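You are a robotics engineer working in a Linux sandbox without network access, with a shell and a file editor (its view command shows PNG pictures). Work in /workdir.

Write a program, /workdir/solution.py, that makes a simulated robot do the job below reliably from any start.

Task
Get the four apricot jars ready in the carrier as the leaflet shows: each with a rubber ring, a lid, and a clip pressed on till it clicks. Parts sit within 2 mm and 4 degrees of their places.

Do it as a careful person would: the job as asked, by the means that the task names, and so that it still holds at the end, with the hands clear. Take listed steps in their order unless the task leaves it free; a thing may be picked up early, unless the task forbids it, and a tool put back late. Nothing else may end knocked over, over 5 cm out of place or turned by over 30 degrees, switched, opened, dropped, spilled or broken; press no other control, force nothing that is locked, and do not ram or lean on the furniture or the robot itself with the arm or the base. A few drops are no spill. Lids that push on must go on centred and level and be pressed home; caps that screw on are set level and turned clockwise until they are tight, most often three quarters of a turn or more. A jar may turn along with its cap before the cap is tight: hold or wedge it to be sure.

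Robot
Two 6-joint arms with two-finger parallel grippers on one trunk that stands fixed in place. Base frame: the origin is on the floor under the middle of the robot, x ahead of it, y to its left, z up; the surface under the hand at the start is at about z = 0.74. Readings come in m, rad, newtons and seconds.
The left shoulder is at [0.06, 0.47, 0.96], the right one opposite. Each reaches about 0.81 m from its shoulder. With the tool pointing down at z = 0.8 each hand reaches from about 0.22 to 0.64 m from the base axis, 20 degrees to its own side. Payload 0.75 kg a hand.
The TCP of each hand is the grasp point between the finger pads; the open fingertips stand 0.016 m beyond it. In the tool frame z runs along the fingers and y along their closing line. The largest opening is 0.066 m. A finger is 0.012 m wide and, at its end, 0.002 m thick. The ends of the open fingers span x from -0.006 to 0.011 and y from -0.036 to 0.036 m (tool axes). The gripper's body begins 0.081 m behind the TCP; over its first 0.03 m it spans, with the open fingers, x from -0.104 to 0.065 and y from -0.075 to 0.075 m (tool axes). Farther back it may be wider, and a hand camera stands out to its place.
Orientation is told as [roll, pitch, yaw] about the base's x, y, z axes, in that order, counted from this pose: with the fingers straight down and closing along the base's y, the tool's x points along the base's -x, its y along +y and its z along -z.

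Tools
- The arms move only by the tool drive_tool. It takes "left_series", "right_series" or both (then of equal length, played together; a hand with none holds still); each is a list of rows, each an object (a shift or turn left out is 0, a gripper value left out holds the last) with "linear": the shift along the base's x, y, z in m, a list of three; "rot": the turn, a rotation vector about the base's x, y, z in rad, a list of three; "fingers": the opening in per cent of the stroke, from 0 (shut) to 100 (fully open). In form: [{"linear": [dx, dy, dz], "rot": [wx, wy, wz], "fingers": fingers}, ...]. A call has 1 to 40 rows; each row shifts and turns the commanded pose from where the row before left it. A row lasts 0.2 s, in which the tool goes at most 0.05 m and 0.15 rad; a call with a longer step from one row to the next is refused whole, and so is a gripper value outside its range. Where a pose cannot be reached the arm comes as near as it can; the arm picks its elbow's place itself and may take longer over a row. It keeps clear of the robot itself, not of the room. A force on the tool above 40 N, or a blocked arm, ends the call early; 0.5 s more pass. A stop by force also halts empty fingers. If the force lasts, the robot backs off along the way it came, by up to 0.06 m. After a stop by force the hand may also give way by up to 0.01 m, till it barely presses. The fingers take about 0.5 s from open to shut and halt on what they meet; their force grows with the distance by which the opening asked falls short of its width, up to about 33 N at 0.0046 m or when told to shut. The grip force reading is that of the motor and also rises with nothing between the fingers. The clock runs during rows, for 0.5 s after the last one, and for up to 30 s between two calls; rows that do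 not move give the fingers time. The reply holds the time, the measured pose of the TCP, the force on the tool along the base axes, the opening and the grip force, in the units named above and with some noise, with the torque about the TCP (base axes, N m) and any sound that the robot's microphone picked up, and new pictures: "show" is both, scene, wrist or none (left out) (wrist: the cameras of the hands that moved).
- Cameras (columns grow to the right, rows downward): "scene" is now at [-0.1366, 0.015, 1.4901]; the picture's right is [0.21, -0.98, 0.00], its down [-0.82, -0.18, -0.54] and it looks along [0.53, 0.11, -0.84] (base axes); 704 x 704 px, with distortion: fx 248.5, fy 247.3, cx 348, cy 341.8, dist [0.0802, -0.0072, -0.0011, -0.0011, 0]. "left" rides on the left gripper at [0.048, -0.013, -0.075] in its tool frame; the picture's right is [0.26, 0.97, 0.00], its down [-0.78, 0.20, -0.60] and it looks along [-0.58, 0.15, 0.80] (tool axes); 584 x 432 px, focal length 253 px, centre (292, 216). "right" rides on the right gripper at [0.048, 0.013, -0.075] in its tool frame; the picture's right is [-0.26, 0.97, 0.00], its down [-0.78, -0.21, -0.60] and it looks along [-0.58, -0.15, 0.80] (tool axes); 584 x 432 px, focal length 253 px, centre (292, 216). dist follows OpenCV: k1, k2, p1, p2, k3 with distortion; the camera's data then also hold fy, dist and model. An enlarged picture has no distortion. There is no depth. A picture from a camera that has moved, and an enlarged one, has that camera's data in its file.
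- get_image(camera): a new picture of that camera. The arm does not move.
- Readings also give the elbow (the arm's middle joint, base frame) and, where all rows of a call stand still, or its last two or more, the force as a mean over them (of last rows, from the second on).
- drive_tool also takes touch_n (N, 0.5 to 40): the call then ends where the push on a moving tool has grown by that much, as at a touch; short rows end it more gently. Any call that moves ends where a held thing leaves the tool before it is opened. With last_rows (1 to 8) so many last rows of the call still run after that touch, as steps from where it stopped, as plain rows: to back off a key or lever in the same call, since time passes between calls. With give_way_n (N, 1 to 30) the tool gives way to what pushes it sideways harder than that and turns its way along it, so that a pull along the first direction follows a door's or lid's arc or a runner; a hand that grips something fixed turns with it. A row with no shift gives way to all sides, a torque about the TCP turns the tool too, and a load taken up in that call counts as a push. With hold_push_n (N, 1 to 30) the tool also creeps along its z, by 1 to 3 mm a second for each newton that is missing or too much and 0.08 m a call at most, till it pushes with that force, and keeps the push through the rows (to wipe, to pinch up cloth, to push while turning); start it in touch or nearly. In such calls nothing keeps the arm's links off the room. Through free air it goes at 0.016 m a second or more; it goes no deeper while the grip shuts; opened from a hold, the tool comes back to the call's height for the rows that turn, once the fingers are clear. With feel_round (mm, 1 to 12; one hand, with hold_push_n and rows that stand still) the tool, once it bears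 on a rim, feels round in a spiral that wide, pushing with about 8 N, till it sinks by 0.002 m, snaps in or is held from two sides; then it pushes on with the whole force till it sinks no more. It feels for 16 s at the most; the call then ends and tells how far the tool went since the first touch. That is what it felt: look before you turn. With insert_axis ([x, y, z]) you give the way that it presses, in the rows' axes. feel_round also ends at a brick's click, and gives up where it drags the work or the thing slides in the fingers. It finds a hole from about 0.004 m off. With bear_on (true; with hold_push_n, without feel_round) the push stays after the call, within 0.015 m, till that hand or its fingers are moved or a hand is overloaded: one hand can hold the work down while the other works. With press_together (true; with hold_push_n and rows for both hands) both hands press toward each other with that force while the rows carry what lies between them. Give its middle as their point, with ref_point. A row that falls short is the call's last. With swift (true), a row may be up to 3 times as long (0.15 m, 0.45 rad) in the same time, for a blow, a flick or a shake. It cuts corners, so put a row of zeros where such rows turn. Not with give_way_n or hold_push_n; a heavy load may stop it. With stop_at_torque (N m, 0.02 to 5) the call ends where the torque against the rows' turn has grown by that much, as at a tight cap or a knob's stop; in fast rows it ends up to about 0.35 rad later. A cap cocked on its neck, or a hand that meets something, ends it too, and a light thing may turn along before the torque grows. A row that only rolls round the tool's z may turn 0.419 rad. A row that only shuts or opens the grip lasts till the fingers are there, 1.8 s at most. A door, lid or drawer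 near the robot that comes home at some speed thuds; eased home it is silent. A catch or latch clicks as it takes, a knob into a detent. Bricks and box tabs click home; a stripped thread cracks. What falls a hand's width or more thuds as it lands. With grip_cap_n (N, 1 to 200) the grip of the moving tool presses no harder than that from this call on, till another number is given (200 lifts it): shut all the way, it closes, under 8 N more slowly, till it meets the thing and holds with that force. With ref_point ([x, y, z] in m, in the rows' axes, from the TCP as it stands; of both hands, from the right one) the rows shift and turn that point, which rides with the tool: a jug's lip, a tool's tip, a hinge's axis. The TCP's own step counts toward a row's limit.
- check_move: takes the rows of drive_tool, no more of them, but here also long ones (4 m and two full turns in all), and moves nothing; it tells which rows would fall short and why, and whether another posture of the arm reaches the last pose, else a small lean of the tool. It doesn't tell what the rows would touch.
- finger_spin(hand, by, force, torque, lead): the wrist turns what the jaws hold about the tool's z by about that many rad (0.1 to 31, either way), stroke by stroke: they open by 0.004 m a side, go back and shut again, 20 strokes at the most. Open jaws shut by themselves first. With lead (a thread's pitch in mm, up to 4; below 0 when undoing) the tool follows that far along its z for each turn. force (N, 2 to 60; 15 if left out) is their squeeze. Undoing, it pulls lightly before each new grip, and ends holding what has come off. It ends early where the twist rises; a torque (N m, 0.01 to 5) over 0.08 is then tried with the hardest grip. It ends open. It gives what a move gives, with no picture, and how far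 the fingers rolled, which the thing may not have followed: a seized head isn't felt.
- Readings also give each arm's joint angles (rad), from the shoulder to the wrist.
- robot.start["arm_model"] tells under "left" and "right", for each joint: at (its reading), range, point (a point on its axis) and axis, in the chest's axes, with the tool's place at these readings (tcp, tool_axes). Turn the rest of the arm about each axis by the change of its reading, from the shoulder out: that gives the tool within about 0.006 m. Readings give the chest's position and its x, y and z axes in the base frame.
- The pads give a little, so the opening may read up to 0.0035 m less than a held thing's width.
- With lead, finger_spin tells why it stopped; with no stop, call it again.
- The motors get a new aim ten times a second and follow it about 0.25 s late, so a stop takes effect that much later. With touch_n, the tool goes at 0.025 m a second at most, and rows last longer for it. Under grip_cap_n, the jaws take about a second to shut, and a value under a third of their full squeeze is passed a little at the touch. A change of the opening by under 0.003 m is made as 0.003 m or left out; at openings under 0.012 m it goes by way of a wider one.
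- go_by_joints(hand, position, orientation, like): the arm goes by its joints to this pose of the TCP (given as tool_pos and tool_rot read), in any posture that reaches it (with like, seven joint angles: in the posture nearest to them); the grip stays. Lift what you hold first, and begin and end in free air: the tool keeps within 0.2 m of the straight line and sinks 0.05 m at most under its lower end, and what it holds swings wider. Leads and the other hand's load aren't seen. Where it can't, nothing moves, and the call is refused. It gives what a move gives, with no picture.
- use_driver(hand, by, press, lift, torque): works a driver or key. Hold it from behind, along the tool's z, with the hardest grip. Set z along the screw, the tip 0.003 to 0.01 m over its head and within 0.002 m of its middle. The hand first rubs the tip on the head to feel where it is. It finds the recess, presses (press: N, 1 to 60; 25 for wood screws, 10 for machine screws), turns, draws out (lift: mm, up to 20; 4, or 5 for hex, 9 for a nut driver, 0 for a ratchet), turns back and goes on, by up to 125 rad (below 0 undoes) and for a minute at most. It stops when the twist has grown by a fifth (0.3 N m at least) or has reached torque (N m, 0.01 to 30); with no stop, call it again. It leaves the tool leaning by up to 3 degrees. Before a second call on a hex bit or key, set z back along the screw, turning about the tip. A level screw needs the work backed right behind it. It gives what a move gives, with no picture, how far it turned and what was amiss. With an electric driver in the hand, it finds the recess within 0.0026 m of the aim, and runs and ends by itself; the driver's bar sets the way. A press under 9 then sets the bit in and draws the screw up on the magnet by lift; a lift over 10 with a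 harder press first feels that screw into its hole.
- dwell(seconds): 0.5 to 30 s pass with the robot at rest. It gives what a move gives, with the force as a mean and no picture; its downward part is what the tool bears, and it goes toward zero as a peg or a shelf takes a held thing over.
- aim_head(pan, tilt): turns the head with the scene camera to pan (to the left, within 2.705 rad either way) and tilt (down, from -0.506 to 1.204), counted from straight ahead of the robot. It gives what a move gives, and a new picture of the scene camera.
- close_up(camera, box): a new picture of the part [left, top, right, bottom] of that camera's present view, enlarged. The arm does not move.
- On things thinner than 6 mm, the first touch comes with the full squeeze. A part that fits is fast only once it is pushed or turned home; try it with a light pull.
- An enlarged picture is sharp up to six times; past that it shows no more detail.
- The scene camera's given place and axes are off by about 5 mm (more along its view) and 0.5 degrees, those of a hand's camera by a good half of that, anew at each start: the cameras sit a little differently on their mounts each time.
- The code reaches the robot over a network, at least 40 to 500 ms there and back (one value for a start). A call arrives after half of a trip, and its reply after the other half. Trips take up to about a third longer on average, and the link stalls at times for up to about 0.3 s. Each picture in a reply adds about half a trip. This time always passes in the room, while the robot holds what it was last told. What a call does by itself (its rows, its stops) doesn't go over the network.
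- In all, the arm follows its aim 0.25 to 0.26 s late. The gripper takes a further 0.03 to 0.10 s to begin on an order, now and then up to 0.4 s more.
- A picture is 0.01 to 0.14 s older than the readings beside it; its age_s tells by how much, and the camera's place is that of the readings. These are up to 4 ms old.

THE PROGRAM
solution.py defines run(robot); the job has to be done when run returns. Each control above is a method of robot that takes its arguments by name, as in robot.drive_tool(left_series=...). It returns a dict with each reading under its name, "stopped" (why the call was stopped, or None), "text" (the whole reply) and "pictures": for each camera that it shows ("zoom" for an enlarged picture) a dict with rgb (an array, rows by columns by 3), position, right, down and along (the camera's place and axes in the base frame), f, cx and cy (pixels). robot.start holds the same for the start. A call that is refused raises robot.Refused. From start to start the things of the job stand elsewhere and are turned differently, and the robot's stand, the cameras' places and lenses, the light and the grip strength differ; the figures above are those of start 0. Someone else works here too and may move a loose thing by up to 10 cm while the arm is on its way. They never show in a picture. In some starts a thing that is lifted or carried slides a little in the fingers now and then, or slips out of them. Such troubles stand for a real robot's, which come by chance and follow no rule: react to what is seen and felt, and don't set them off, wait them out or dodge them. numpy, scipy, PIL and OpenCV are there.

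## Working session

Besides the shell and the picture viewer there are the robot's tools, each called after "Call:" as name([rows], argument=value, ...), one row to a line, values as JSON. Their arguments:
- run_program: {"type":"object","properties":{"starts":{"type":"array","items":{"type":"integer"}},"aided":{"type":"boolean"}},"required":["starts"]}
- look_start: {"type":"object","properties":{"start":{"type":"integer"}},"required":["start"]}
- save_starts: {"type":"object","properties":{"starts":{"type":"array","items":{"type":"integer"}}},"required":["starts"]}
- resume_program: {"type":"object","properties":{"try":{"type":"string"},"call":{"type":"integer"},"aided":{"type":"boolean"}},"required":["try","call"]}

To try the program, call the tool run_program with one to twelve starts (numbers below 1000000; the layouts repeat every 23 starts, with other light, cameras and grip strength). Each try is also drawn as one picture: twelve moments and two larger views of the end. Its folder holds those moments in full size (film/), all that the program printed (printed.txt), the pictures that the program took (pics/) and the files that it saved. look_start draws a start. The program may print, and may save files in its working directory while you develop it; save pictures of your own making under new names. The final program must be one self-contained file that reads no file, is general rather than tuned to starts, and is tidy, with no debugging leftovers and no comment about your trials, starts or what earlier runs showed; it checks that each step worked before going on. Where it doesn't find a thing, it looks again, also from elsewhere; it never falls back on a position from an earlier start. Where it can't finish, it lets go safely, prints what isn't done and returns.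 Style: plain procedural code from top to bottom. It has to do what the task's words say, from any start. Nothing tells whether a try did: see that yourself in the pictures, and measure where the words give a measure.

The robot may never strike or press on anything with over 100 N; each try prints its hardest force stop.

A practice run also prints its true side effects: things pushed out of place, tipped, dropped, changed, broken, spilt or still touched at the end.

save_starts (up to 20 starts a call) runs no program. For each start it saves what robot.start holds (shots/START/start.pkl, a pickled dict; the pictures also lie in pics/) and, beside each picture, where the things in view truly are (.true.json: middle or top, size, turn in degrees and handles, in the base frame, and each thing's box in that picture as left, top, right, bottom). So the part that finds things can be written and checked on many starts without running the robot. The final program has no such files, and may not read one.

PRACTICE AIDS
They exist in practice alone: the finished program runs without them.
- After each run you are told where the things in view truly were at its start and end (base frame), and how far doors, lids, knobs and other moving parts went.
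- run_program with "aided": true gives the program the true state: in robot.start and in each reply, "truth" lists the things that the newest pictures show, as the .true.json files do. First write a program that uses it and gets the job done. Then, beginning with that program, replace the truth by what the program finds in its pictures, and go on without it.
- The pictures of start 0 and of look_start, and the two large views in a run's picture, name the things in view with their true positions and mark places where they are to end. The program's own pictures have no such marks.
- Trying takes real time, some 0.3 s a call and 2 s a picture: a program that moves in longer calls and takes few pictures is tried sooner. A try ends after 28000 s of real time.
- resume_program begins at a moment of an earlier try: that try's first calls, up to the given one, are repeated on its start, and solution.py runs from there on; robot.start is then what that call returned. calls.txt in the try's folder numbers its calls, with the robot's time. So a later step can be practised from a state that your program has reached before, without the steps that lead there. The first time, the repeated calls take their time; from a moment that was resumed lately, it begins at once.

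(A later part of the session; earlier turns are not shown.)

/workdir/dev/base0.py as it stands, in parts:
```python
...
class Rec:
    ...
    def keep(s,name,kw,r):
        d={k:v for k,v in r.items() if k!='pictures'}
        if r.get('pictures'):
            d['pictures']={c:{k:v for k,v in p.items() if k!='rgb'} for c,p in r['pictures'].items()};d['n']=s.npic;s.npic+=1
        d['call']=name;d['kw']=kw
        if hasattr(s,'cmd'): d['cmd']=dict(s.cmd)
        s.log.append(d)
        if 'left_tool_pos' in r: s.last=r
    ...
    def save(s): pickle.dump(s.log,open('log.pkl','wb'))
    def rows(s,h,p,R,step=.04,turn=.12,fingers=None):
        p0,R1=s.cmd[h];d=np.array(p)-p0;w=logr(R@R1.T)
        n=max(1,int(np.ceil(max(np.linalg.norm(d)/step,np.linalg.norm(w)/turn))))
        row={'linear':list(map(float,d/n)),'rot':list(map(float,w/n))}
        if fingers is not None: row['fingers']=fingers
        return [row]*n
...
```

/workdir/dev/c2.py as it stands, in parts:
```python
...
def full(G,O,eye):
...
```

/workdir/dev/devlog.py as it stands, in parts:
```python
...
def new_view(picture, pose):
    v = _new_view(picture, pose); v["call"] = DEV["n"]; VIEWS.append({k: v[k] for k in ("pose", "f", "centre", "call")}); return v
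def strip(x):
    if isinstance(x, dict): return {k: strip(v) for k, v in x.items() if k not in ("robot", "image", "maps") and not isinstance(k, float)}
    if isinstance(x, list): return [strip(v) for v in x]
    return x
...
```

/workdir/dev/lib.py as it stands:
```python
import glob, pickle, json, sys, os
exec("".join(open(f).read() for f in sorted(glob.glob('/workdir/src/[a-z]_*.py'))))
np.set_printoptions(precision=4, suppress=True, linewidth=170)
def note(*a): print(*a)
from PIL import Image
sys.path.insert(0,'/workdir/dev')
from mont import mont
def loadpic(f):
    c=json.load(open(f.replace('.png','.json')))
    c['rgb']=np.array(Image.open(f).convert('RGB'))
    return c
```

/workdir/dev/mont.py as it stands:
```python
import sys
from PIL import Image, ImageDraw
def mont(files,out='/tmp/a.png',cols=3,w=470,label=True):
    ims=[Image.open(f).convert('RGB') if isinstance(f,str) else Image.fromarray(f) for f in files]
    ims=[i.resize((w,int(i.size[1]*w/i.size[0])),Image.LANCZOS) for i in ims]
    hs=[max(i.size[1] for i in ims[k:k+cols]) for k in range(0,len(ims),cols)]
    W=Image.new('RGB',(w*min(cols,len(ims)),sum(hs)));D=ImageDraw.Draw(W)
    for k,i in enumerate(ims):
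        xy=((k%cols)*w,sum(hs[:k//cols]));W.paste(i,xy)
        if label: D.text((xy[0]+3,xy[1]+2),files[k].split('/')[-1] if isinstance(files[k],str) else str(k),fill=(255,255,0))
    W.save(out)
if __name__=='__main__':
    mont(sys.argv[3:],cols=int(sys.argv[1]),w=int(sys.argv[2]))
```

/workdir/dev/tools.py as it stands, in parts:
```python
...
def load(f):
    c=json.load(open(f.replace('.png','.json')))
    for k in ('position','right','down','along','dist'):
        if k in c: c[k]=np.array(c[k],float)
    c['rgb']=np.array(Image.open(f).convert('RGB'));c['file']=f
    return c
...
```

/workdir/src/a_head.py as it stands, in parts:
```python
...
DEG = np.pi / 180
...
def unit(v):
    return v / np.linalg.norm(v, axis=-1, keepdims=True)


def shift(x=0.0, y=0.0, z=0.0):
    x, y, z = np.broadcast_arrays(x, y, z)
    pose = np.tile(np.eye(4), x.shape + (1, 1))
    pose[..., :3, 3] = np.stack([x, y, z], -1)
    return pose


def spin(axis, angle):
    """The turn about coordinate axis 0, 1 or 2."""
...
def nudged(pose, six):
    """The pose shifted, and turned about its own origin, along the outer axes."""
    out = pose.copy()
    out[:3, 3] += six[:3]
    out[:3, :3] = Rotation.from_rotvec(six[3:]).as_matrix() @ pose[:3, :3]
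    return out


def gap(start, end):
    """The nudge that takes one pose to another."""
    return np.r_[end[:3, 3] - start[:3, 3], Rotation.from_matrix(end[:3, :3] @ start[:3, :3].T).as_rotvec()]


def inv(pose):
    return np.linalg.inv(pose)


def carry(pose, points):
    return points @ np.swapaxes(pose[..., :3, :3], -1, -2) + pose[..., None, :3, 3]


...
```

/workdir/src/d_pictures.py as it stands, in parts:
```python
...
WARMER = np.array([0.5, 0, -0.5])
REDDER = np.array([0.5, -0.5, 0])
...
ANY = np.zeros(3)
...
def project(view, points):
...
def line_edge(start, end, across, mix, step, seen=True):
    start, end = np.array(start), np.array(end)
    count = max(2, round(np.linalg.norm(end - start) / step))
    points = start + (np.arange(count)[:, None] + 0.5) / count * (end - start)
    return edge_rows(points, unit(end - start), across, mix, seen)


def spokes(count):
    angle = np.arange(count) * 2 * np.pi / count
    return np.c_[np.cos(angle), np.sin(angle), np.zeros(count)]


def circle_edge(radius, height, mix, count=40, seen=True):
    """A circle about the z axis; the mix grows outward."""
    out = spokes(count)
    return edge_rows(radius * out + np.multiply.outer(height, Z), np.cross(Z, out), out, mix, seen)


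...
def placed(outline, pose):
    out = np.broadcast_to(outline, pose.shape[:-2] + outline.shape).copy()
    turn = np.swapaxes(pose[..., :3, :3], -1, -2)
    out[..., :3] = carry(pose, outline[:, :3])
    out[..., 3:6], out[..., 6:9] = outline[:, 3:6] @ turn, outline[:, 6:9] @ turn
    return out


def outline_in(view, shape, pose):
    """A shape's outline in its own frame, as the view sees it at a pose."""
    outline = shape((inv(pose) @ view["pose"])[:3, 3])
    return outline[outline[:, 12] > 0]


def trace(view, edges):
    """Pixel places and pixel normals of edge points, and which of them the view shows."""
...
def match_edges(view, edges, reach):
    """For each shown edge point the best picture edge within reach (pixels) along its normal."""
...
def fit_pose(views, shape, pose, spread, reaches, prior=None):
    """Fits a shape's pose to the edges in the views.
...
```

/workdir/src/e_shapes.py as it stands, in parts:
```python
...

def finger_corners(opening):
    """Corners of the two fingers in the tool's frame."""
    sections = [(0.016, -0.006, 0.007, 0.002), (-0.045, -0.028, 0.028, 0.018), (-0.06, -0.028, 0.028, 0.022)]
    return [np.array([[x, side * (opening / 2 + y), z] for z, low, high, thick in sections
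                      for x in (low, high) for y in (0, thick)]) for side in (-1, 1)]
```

```bash
cd /workdir; python3 - <<'E'
p='src/e_shapes.py'; t=open(p).read()
t=t[:t.index('def finger_corners')]
t+='''# The leaflet's frame has its origin in the middle of its lower edge, with z along the card.
LEAFLET_HALF_WIDTH, LEAFLET_HEIGHT, LEAFLET_LEAN = 0.211, 0.302, 30 * DEG
LEAFLET_CORNERS = np.array([[0, y * LEAFLET_HALF_WIDTH, z * LEAFLET_HEIGHT] for y, z in ((1, 0), (-1, 0), (-1, 1), (1, 1))])


def leaflet_shape(eye):
    return np.vstack([line_edge(LEAFLET_CORNERS[k - 1], LEAFLET_CORNERS[k], out, mix, 0.012)
                      for k, (out, mix) in enumerate(((Y, WARMER), (-Z, ANY), (-Y, WARMER), (Z, WARMER)))])


# A jar's and a lid's frames lie in the middle of their feet, a ring's in its centre. A clip's frame
# lies in the valley of its back, with x along its length.
JAR_RADIUS, JAR_SHOULDER, FLANGE_RADIUS, FLANGE_TOP, LIP_RADIUS, JAR_HEIGHT = 0.029, 0.074, 0.027, 0.088, 0.0215, 0.098
RING_INNER, RING_OUTER, RING_HALF = 0.0225, 0.0275, 0.002
LID_RADIUS, LID_BRIM, LID_HEIGHT = 0.025, 0.027, 0.011
CLIP_HALF_WIDTH, CLIP_HALF_THICKNESS = 0.006, 0.0005
CLIP_SIDE = np.array([[6, 0, 0], [11, 0, 8.3], [21.8, 0, 7.7], [30, 0, 1.6], [29.9, 0, -19.9], [26.8, 0, -21.3]]) / 1000
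CLIP_LINE = np.vstack([CLIP_SIDE[::-1] * [-1, 1, 1], CLIP_SIDE])


def facing(eye, radius, count=40):
    """Which points of a circle about the z axis lie on the eye's side of its cylinder."""
    return spokes(count) @ eye > radius


def flank_edges(eye, radius, low, high, mix):
    """The two straight sides of a cylinder about the z axis; the mix grows outward."""
    toward, spread = np.arctan2(eye[1], eye[0]), np.arccos(min(1, radius / np.hypot(*eye[:2])))
    outs = [np.array([np.cos(angle), np.sin(angle), 0]) for angle in (toward - spread, toward + spread)]
    return [line_edge(radius * out + low * Z, radius * out + high * Z, out, mix, 0.004, spread > 0) for out in outs]


def jar_shape(eye):
    above, below = eye[2] > JAR_HEIGHT, eye[2] < 0
    near = facing(eye, FLANGE_RADIUS)
    return np.vstack([*flank_edges(eye, 0.0270, 0.008, 0.066, -WARMER), *flank_edges(eye, JAR_RADIUS, 0.008, 0.068, ANY),
                      circle_edge(0.0260, 0.003, -WARMER, seen=near != below),
                      circle_edge(LIP_RADIUS, JAR_HEIGHT, ANY, seen=near | above),
                      circle_edge(0.0190, JAR_HEIGHT, ANY, seen=above),
                      circle_edge(FLANGE_RADIUS, FLANGE_TOP, ANY, seen=near),
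                      circle_edge(FLANGE_RADIUS, 0.084, ANY, seen=near)])


def ring_shape(eye):
    top = RING_HALF * np.sign(eye[2])
    return np.vstack([circle_edge(RING_OUTER, np.where(facing(eye, RING_OUTER), -top, top), -REDDER),
                      circle_edge(RING_INNER, np.where(facing(eye, RING_INNER), top, -top), REDDER)])


def lid_shape(eye):
    above, near = eye[2] > LID_HEIGHT / 2, facing(eye, LID_RADIUS)
    return np.vstack([circle_edge(LID_RADIUS, LID_HEIGHT, ANY, seen=near | above),
                      circle_edge(LID_RADIUS, 0.002, ANY, seen=near & above),
                      circle_edge(LID_BRIM, 0.0, ANY, seen=near | ~above)])


def clip_rims():
    """The edges of the clip's strip: both corners of both its rims, and the folds across it."""
    ways = unit(np.diff(CLIP_LINE, axis=0))
    rims = [line_edge(start + offset, end + offset, np.cross(Y, way), ANY, 0.004)
            for start, end, way in zip(CLIP_LINE, CLIP_LINE[1:], ways) for side in (-1, 1) for face in (-1, 1)
            for offset in [side * CLIP_HALF_WIDTH * Y + face * CLIP_HALF_THICKNESS * np.cross(Y, way)]]
    folds = [line_edge(point - CLIP_HALF_WIDTH * Y, point + CLIP_HALF_WIDTH * Y, X + Z, ANY, 0.004) for point in CLIP_LINE]
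    return np.vstack(rims + folds)


CLIP_RIMS = clip_rims()


def clip_shape(eye):
    """The strip's edges, but for those whose line of sight passes through the strip."""
    points, rays = CLIP_RIMS[:, None, :3], eye - CLIP_RIMS[:, None, :3]
    starts, spans = CLIP_LINE[:-1] - points, np.diff(CLIP_LINE, axis=0)
    crossing = np.cross(rays, spans)[..., 1] + 1e-12
    along_ray, along_span = np.cross(starts, spans)[..., 1] / crossing, np.cross(starts, rays)[..., 1] / crossing
    through = ((along_ray > 1e-4) & (np.abs(along_span - 0.5) < 0.5)
               & (np.abs(points[..., 1] + along_ray * rays[..., 1]) < CLIP_HALF_WIDTH))
    return np.c_[CLIP_RIMS[:, :12], ~through.any(1)]


def finger_corners(opening):
    """Corners of the two fingers in the tool's frame."""
    sections = [(0.016, -0.006, 0.007, 0.002), (-0.045, -0.028, 0.028, 0.018), (-0.06, -0.028, 0.028, 0.022)]
    return [np.array([[x, side * (opening / 2 + y), z] for z, low, high, thick in sections
                      for x in (low, high) for y in (0, thick)]) for side in (-1, 1)]
'''
open(p,'w').write(t)
E
cat >> dev/lib.py <<'E'
def runviews(run):
    V=pickle.load(open(run+'/views.pkl','rb')); F=[f for f in sorted(glob.glob(run+'/pics/*.png'),key=lambda f:int(os.path.basename(f).split('_')[0])) if not os.path.basename(f).startswith('000')]
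    V=V[len(V)-len(F):]
    return {int(os.path.basename(f).split('_')[0]):(f,v) for f,v in zip(F,V)}
def getview(run,n):
    f,v=runviews(run)[n]; w=new_view(loadpic(f),v['pose'])
    for k in ('tool','q'):
        if k in v: w[k]=v[k]
    return w
def draw(view,items,scale=1,box=None,label=None,dots=True):
    im=np.ascontiguousarray(view['image'].clip(0,255).astype(np.uint8))
    im[view['hidden']>0]=im[view['hidden']>0]//2+np.array([0,0,80],np.uint8)
    o=np.zeros(2)
    if box is not None:
        b=np.round(box).astype(int); pad=cv2.copyMakeBorder(im,2000,2000,2000,2000,cv2.BORDER_CONSTANT); im=np.ascontiguousarray(pad[b[1]+2000:b[3]+2000,b[0]+2000:b[2]+2000]); o=b[:2]
    im=cv2.resize(im,None,fx=scale,fy=scale,interpolation=cv2.INTER_CUBIC)
    for shape,pose in items:
        e=placed(outline_in(view,shape,pose),pose); at,n,sh=trace(view,e)
        idx,found,nn,_=match_edges(view,e,1.5); ok=np.zeros(len(e),bool); ok[idx]=np.abs(((at[idx]-found)*nn).sum(1))<0.9
        for p,g in zip(at[sh],ok[sh]): cv2.circle(im,tuple(np.round(((p-o)*scale-0.5)*4).astype(int)),4,(0,255,0) if g else (255,0,255),-1,cv2.LINE_AA,2)
    if label: cv2.putText(im,str(label),(3,12),0,0.4,(255,255,0),1,cv2.LINE_AA)
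    return im
def sheet(ims,cols,path='/tmp/a.png'):
    h=max(i.shape[0] for i in ims); w=max(i.shape[1] for i in ims); rows=-(-len(ims)//cols); out=np.zeros((rows*h,cols*w,3),np.uint8)
    for k,i in enumerate(ims): out[k//cols*h:k//cols*h+i.shape[0],k%cols*w:k%cols*w+i.shape[1]]=i
    Image.fromarray(out).save(path)
E
cat > /tmp/t.py <<'E'
exec(open('/workdir/dev/lib.py').read())
s=pickle.load(open('runs/023_start0/state_58.pkl','rb')); W=lambda p: carry(s['board'],np.array(p)-[0.54,0.025,0.749])[0]
cases=[('019',102,jar_shape,shift(*W([0.525,0.225,0.749]))),('019',104,jar_shape,shift(*W([0.525,0.225,0.749]))),('023',174,jar_shape,shift(*W([0.496,-0.021,0.757]))),
('023',184,jar_shape,shift(*W([0.496,-0.021,0.757]))),('023',159,ring_shape,shift(*W([0.573,-0.215,0.761]))),('023',193,lid_shape,shift(*W([0.497,-0.225,0.749]))),
('023',214,lid_shape,shift(*W([0.497,-0.021,0.849]))),('024',224,clip_shape,shift(*W([0.455,0.26,0.7735]))@spin(2,np.pi/2)),('024',262,clip_shape,shift(*W([0.497,-0.021,0.8615]))@spin(2,np.pi/2))]
ims=[]
for r,n,shape,P in cases:
    v=getview(f'runs/{r}_start0',n)
    p,info,sh,h=fit_pose([v],shape,P,[0.002]*3+[0.02]*3,(8,6,5,4,3,2,1.5))
    print(r,n,np.round(gap(P,p)*1000,1),round(sh,2),h)
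    ims.append(draw(v,[(shape,p)],label=n))
sheet(ims,3)
E
python3 /tmp/t.py
```

```text
019 102 [-0.6  0.  -0.4 -5.3 -0.4  0. ] 0.61 100
019 104 [-0.6  0.1 -0.6  2.4  3.4 -0. ] 0.64 117
023 174 [ -2.4  -1.3  -0.3 -11.1  25.   -0. ] 0.51 49
023 184 [ 0.3 -0.  -1.1 -4.  -1.5  0. ] 0.62 72
023 159 [-0.   0.3 -1.  -1.8 -4.2  0. ] 0.44 35
023 193 [-0.7  0.1 -0.  -7.6  4.1 -0. ] 0.54 39
023 214 [-1.6  0.4  1.   7.3 18.4 -0. ] 0.51 37
024 224 [-0.2  0.2 -0.3 -5.5  2.9 -5. ] 0.58 78
024 262 [-0.8 -0.2 -0.1 -5.3 -0.5 -2.3] 0.67 83
```

View /tmp/a.png

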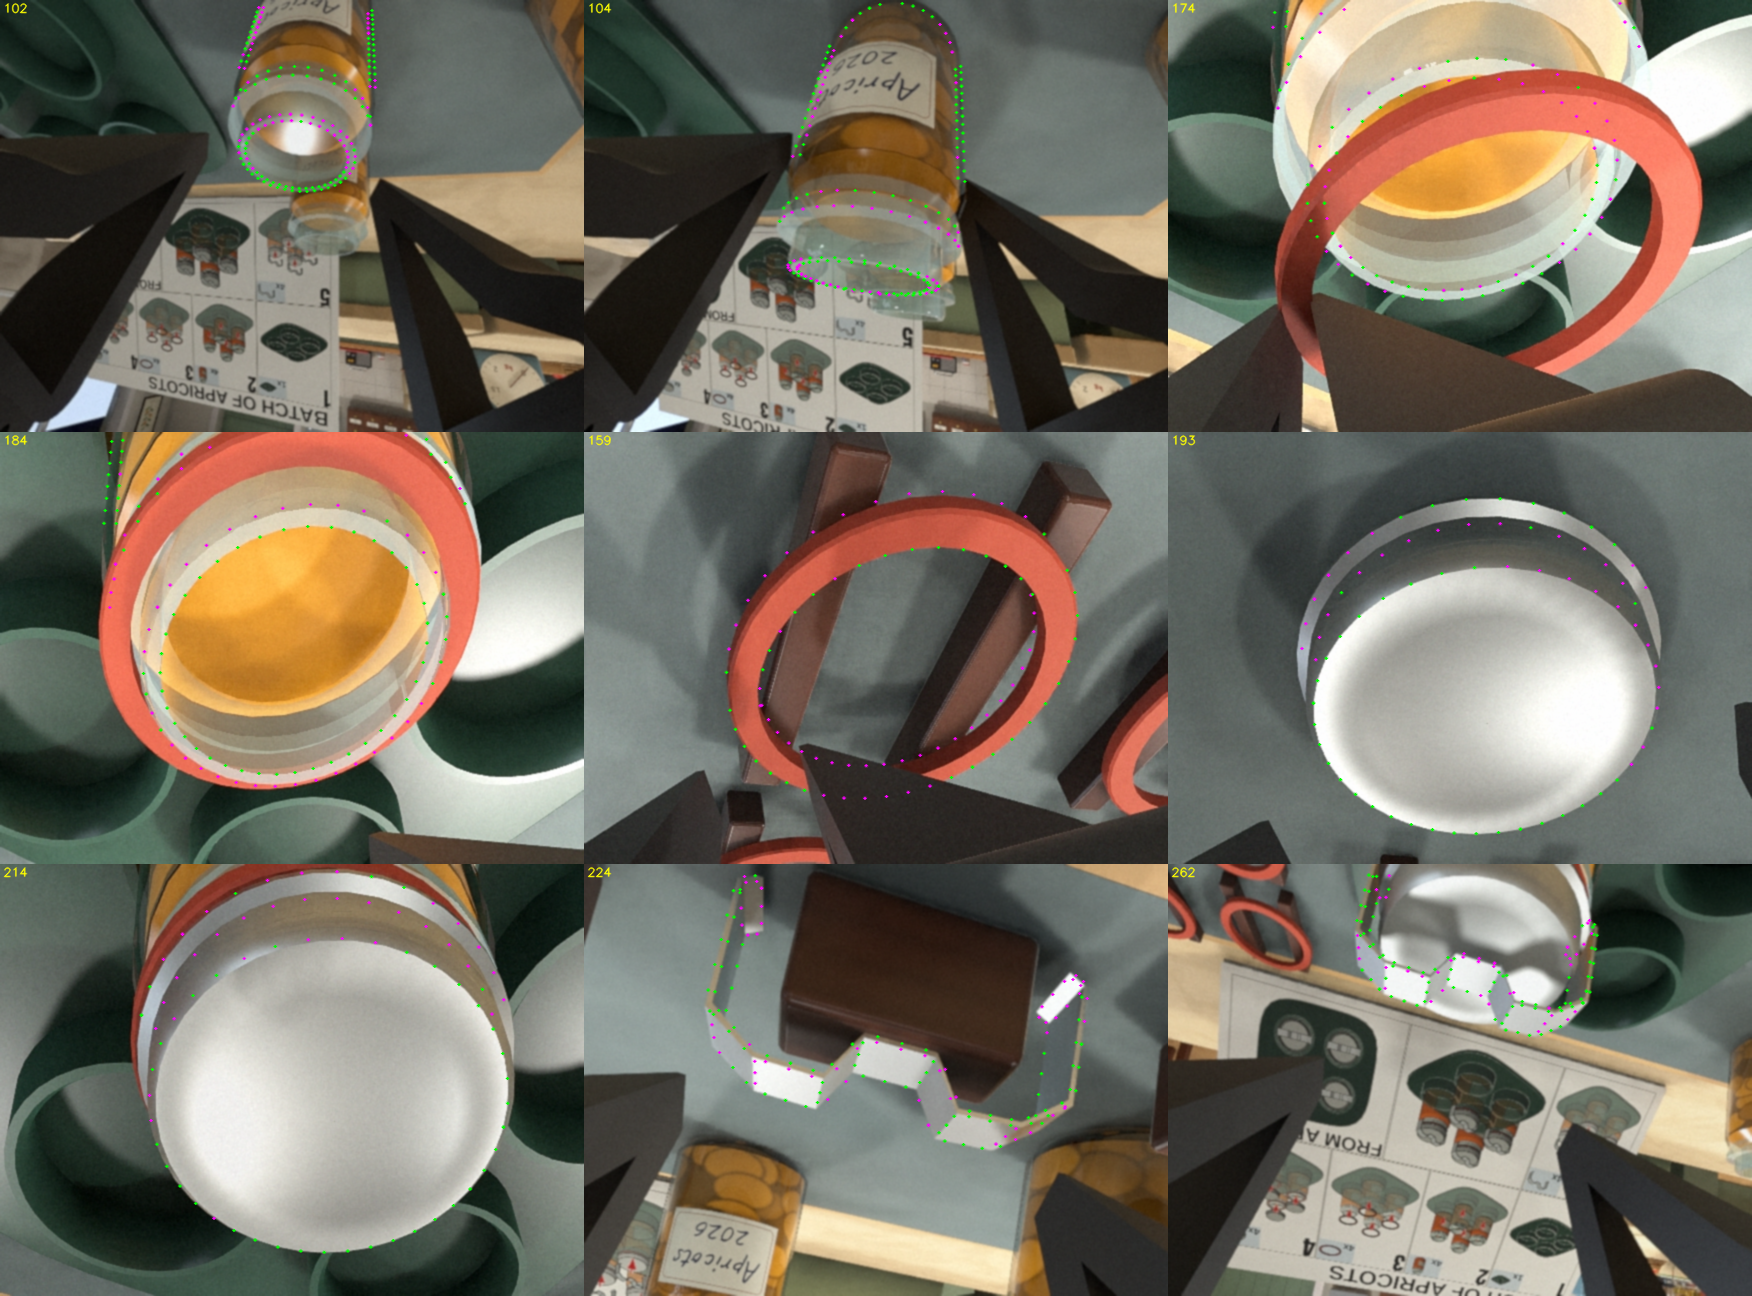

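```bash
cd /workdir; cat > dev/dims.py <<'E'
def fit_dims(cases,make,x0,sig,reaches=(8,6,5,4,3,3,2,2,1.5,1.5)):
    """cases: (view,pose,spread). make(x)->shape"""
    x=np.array(x0,float); poses=[c[1].copy() for c in cases]; n=len(x)
    for reach in reaches:
        shape=make(x); alts=[make(x+1e-5*e) for e in np.eye(n)]; H=np.diag(1/np.square(sig)); g=H@(x-x0); keep=[]; hits=tot=0
        for k,(v,P,spread) in enumerate(cases):
            p=poses[k]; eye=(inv(p)@v['pose'])[:3,3]; full=shape(eye); vis=full[:,12]>0; e=placed(full[vis],p)
            idx,found,nrm,cnt=match_edges(v,e,reach); pts=e[idx,:3]; at=project(v,pts); miss=((at-found)*nrm).sum(1)
            pull=np.stack([((project(v,pts+1e-5*a)-at)*nrm).sum(1)/1e-5 for a in np.eye(3)],1); A=np.c_[pull,np.cross(pts-p[:3,3],pull)]
            B=np.stack([((carry(p,a(eye)[vis][idx,:3])-pts)*pull).sum(1)/1e-5 if len(a(eye))==len(full) else 0*miss for a in alts],1)
            w=1/(1+(miss/(0.6*reach))**2)**2; hold=np.diag(1/np.square(spread))
            Haa=A.T@(w[:,None]*A)+hold; Hab=A.T@(w[:,None]*B); ga=A.T@(w*miss)+hold@gap(P,p)
            H+=B.T@(w[:,None]*B)-Hab.T@np.linalg.solve(Haa,Hab); g+=B.T@(w*miss)-Hab.T@np.linalg.solve(Haa,ga); keep.append((Haa,Hab,ga)); hits+=(np.abs(miss)<0.9).sum(); tot+=cnt
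        dx=-np.linalg.solve(H,g); x=x+dx
        for k,(Haa,Hab,ga) in enumerate(keep): poses[k]=nudged(poses[k],-np.linalg.solve(Haa,ga+Hab@dx))
    print('dims',np.round(x*1000,2),'+-',np.round(np.sqrt(np.diag(np.linalg.inv(H)))*1000,2),'share %.2f'%(hits/tot))
    return x,poses
E
cat > /tmp/t.py <<'E'
exec(open('/workdir/dev/lib.py').read()); exec(open('/workdir/dev/dims.py').read())
s=pickle.load(open('runs/023_start0/state_58.pkl','rb')); W=lambda p: carry(s['board'],np.array(p)-[0.54,0.025,0.749])[0]
G=lambda r,n:getview(f'runs/{r}_start0',n); SP=[0.001]*3+[0.02]*3
def mring(x):
    def f(eye):
        top=x[2]*np.sign(eye[2])
        return np.vstack([circle_edge(x[1],np.where(facing(eye,RING_OUTER),-top,top),-REDDER),circle_edge(x[0],np.where(facing(eye,RING_INNER),top,-top),REDDER)])
    return f
C=[(G('023',159),shift(*W([0.573,-0.215,0.7605])),SP),(G('023',162),shift(*W([0.573,-0.215,0.7605])),SP)]
x,P=fit_dims(C,mring,[0.0225,0.0275,0.002],[0.001,0.00001,0.001]); print([np.round(gap(c[1],p)*1000,1) for c,p in zip(C,P)])
ims=[draw(c[0],[(mring(x),p)]) for c,p in zip(C,P)][:1]
def mlid(x):
    def f(eye):
        near=facing(eye,LID_RADIUS)
        return np.vstack([circle_edge(x[0],x[1],ANY),circle_edge(x[2],x[3],ANY,seen=near),circle_edge(x[4],x[5],ANY,seen=near)])
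    return f
C=[(G('023',n),shift(*W(p)),SP) for n,p in ((193,[0.497,-0.225,0.749]),(196,[0.497,-0.225,0.749]),(214,[0.497,-0.021,0.849]))]+[(G('024',240),shift(*W([0.497,-0.0205,0.849])),SP)]
x,P=fit_dims(C,mlid,[0.025,0.011,0.0255,0.001,0.027,0.0],[0.001]*4+[0.00001]*2); print([np.round(gap(c[1],p)*1000,1) for c,p in zip(C,P)])
ims+=[draw(c[0],[(mlid(x),p)]) for c,p in zip(C,P)][::2]
def mjar(x):
    def f(eye):
        above=eye[2]>JAR_HEIGHT; near=facing(eye,FLANGE_RADIUS)
        return np.vstack([*flank_edges(eye,x[0],0.008,0.066,-WARMER),*flank_edges(eye,x[1],0.008,0.068,ANY),circle_edge(x[2],x[3],-WARMER,seen=near),circle_edge(x[4],x[5],ANY,seen=near|above),circle_edge(x[6],x[5],ANY,seen=above),circle_edge(x[7],x[8],ANY,seen=near),circle_edge(x[7],x[9],ANY,seen=near)])
    return f
J0=shift(*W([0.525,0.225,0.749])); J1=shift(*W([0.496,-0.021,0.757]))
C=[(G('019',n),J0,SP) for n in (90,91,102,104,107)]+[(G('019',n),J1,SP) for n in (131,133,134)]+[(G('023',n),J1,SP) for n in (174,184)]
x,P=fit_dims(C,mjar,[0.027,0.029,0.026,0.003,0.0215,0.098,0.019,0.027,0.088,0.084],[0.001,0.0001,0.001,0.002,0.001,0.0001,0.001,0.001,0.001,0.001],(5,4,3,3,2,2,1.5,1.5)); print([np.round(gap(c[1],p)[:3]*1000,1) for c,p in zip(C,P)])
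ims+=[draw(c[0],[(mjar(x),p)]) for c,p in list(zip(C,P))[6:7]+list(zip(C,P))[9:]]
def mclip(x):
    side=np.c_[x[:6],np.zeros(6),np.r_[0,x[6:11]]]; line=np.vstack([side[::-1]*[-1,1,1],side]); ways=unit(np.diff(line,axis=0)); cnt=[max(2,round(np.linalg.norm(d)/0.004)) for d in np.diff(CLIP_LINE,axis=0)]
    rims=[line_edge(a+o,b+o,np.cross(Y,w),ANY,np.linalg.norm(b-a)/c) for a,b,w,c in zip(line,line[1:],ways,cnt) for sd in (-1,1) for fc in (-1,1) for o in [sd*x[11]*Y+fc*x[12]*np.cross(Y,w)]]
    folds=[line_edge(p-x[11]*Y,p+x[11]*Y,X+Z,ANY,0.004) for p in line]; rows=np.vstack(rims+folds)
    return lambda eye: np.c_[rows[:,:12],clip_shape(eye)[:,12]]
R=spin(2,np.pi/2)
C=[(G('024',n),shift(*W(p))@R,SP) for n,p in ((224,[0.455,0.26,0.7735]),(227,[0.455,0.261,0.7735]),(229,[0.455,0.261,0.9255]),(240,[0.496,-0.021,0.8895]),(262,[0.497,-0.021,0.8615]))]
x,P=fit_dims(C,mclip,np.r_[CLIP_SIDE[:,0],CLIP_SIDE[1:,2],0.006,0.0005],[0.001]*11+[0.0003,0.0002],(6,5,4,4,3,3,2,2,1.5,1.5,1.5)); print([np.round(gap(c[1],p)*1000,1) for c,p in zip(C,P)])
ims+=[draw(C[0][0],[(mclip(x),P[0])])]
sheet(ims,3)
E
python3 /tmp/t.py
```

```text
dims [22.56 27.5   1.6 ] +- [0.06 0.01 0.06] share 0.66
[array([-0. ,  0.3, -0.2,  0. ,  0.7, -0. ]), array([ 0.3,  0.3,  0.1,  1. ,  4.3, -0. ])]
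dims [24.55 10.37 25.62  1.41 27.    0.  ] +- [0.06 0.14 0.07 0.15 0.01 0.01] share 0.76
[array([-1.4, -0.3,  1.5, -0.9, -0.2,  0. ]), array([-1.1,  0.3,  1.7, -2.1, -3.8, -0. ]), array([ 0.2,  0.9, -0.2, 45. , -8.6,  0. ]), array([-1.9,  0.7,  0.6,  0.5, -4.7, -0. ])]
dims [26.99 28.96 26.94  4.51 20.91 97.95 18.79 27.4  88.   84.47] +- [0.07 0.07 0.22 0.67 0.06 0.1  0.05 0.07 0.12 0.13] share 0.79
[array([-0.3, -0.1, -0.3]), array([-0.2, -0.2, -0.3]), array([-0.4,  0.2, -0.2]), array([-0.3,  0. , -0.5]), array([-0.4,  0.3, -0.5]), array([ 0. ,  0. , -0.6]), array([-0.3, -0.3, -0.4]), array([-0.2,  0.1, -0.5]), array([ 0.1,  0.1, -0.4]), array([ 0.2,  0.1, -0.3])]
dims [  6.1   11.01  22.11  29.97  29.93  26.8    8.42   7.84   2.05 -20.27 -21.8    6.09   0.4 ] +- [0.05 0.07 0.12 0.14 0.14 0.13 0.07 0.07 0.07 0.12 0.14 0.05 0.01] share 0.68
[array([-0. ,  0.2, -0.4, -3.5, -3.4, -2.8]), array([-0.3, -0.6, -0.4,  9. , -3.4, -6.9]), array([-0. , -0.3, -0.2,  5.6, -9.5, -5.3]), array([-0.2,  0.3, -0.6,  6.7, -4.2,  2. ]), array([-0.6, -0.2, -0.4, -2.3,  0.6, -0.1])]
```

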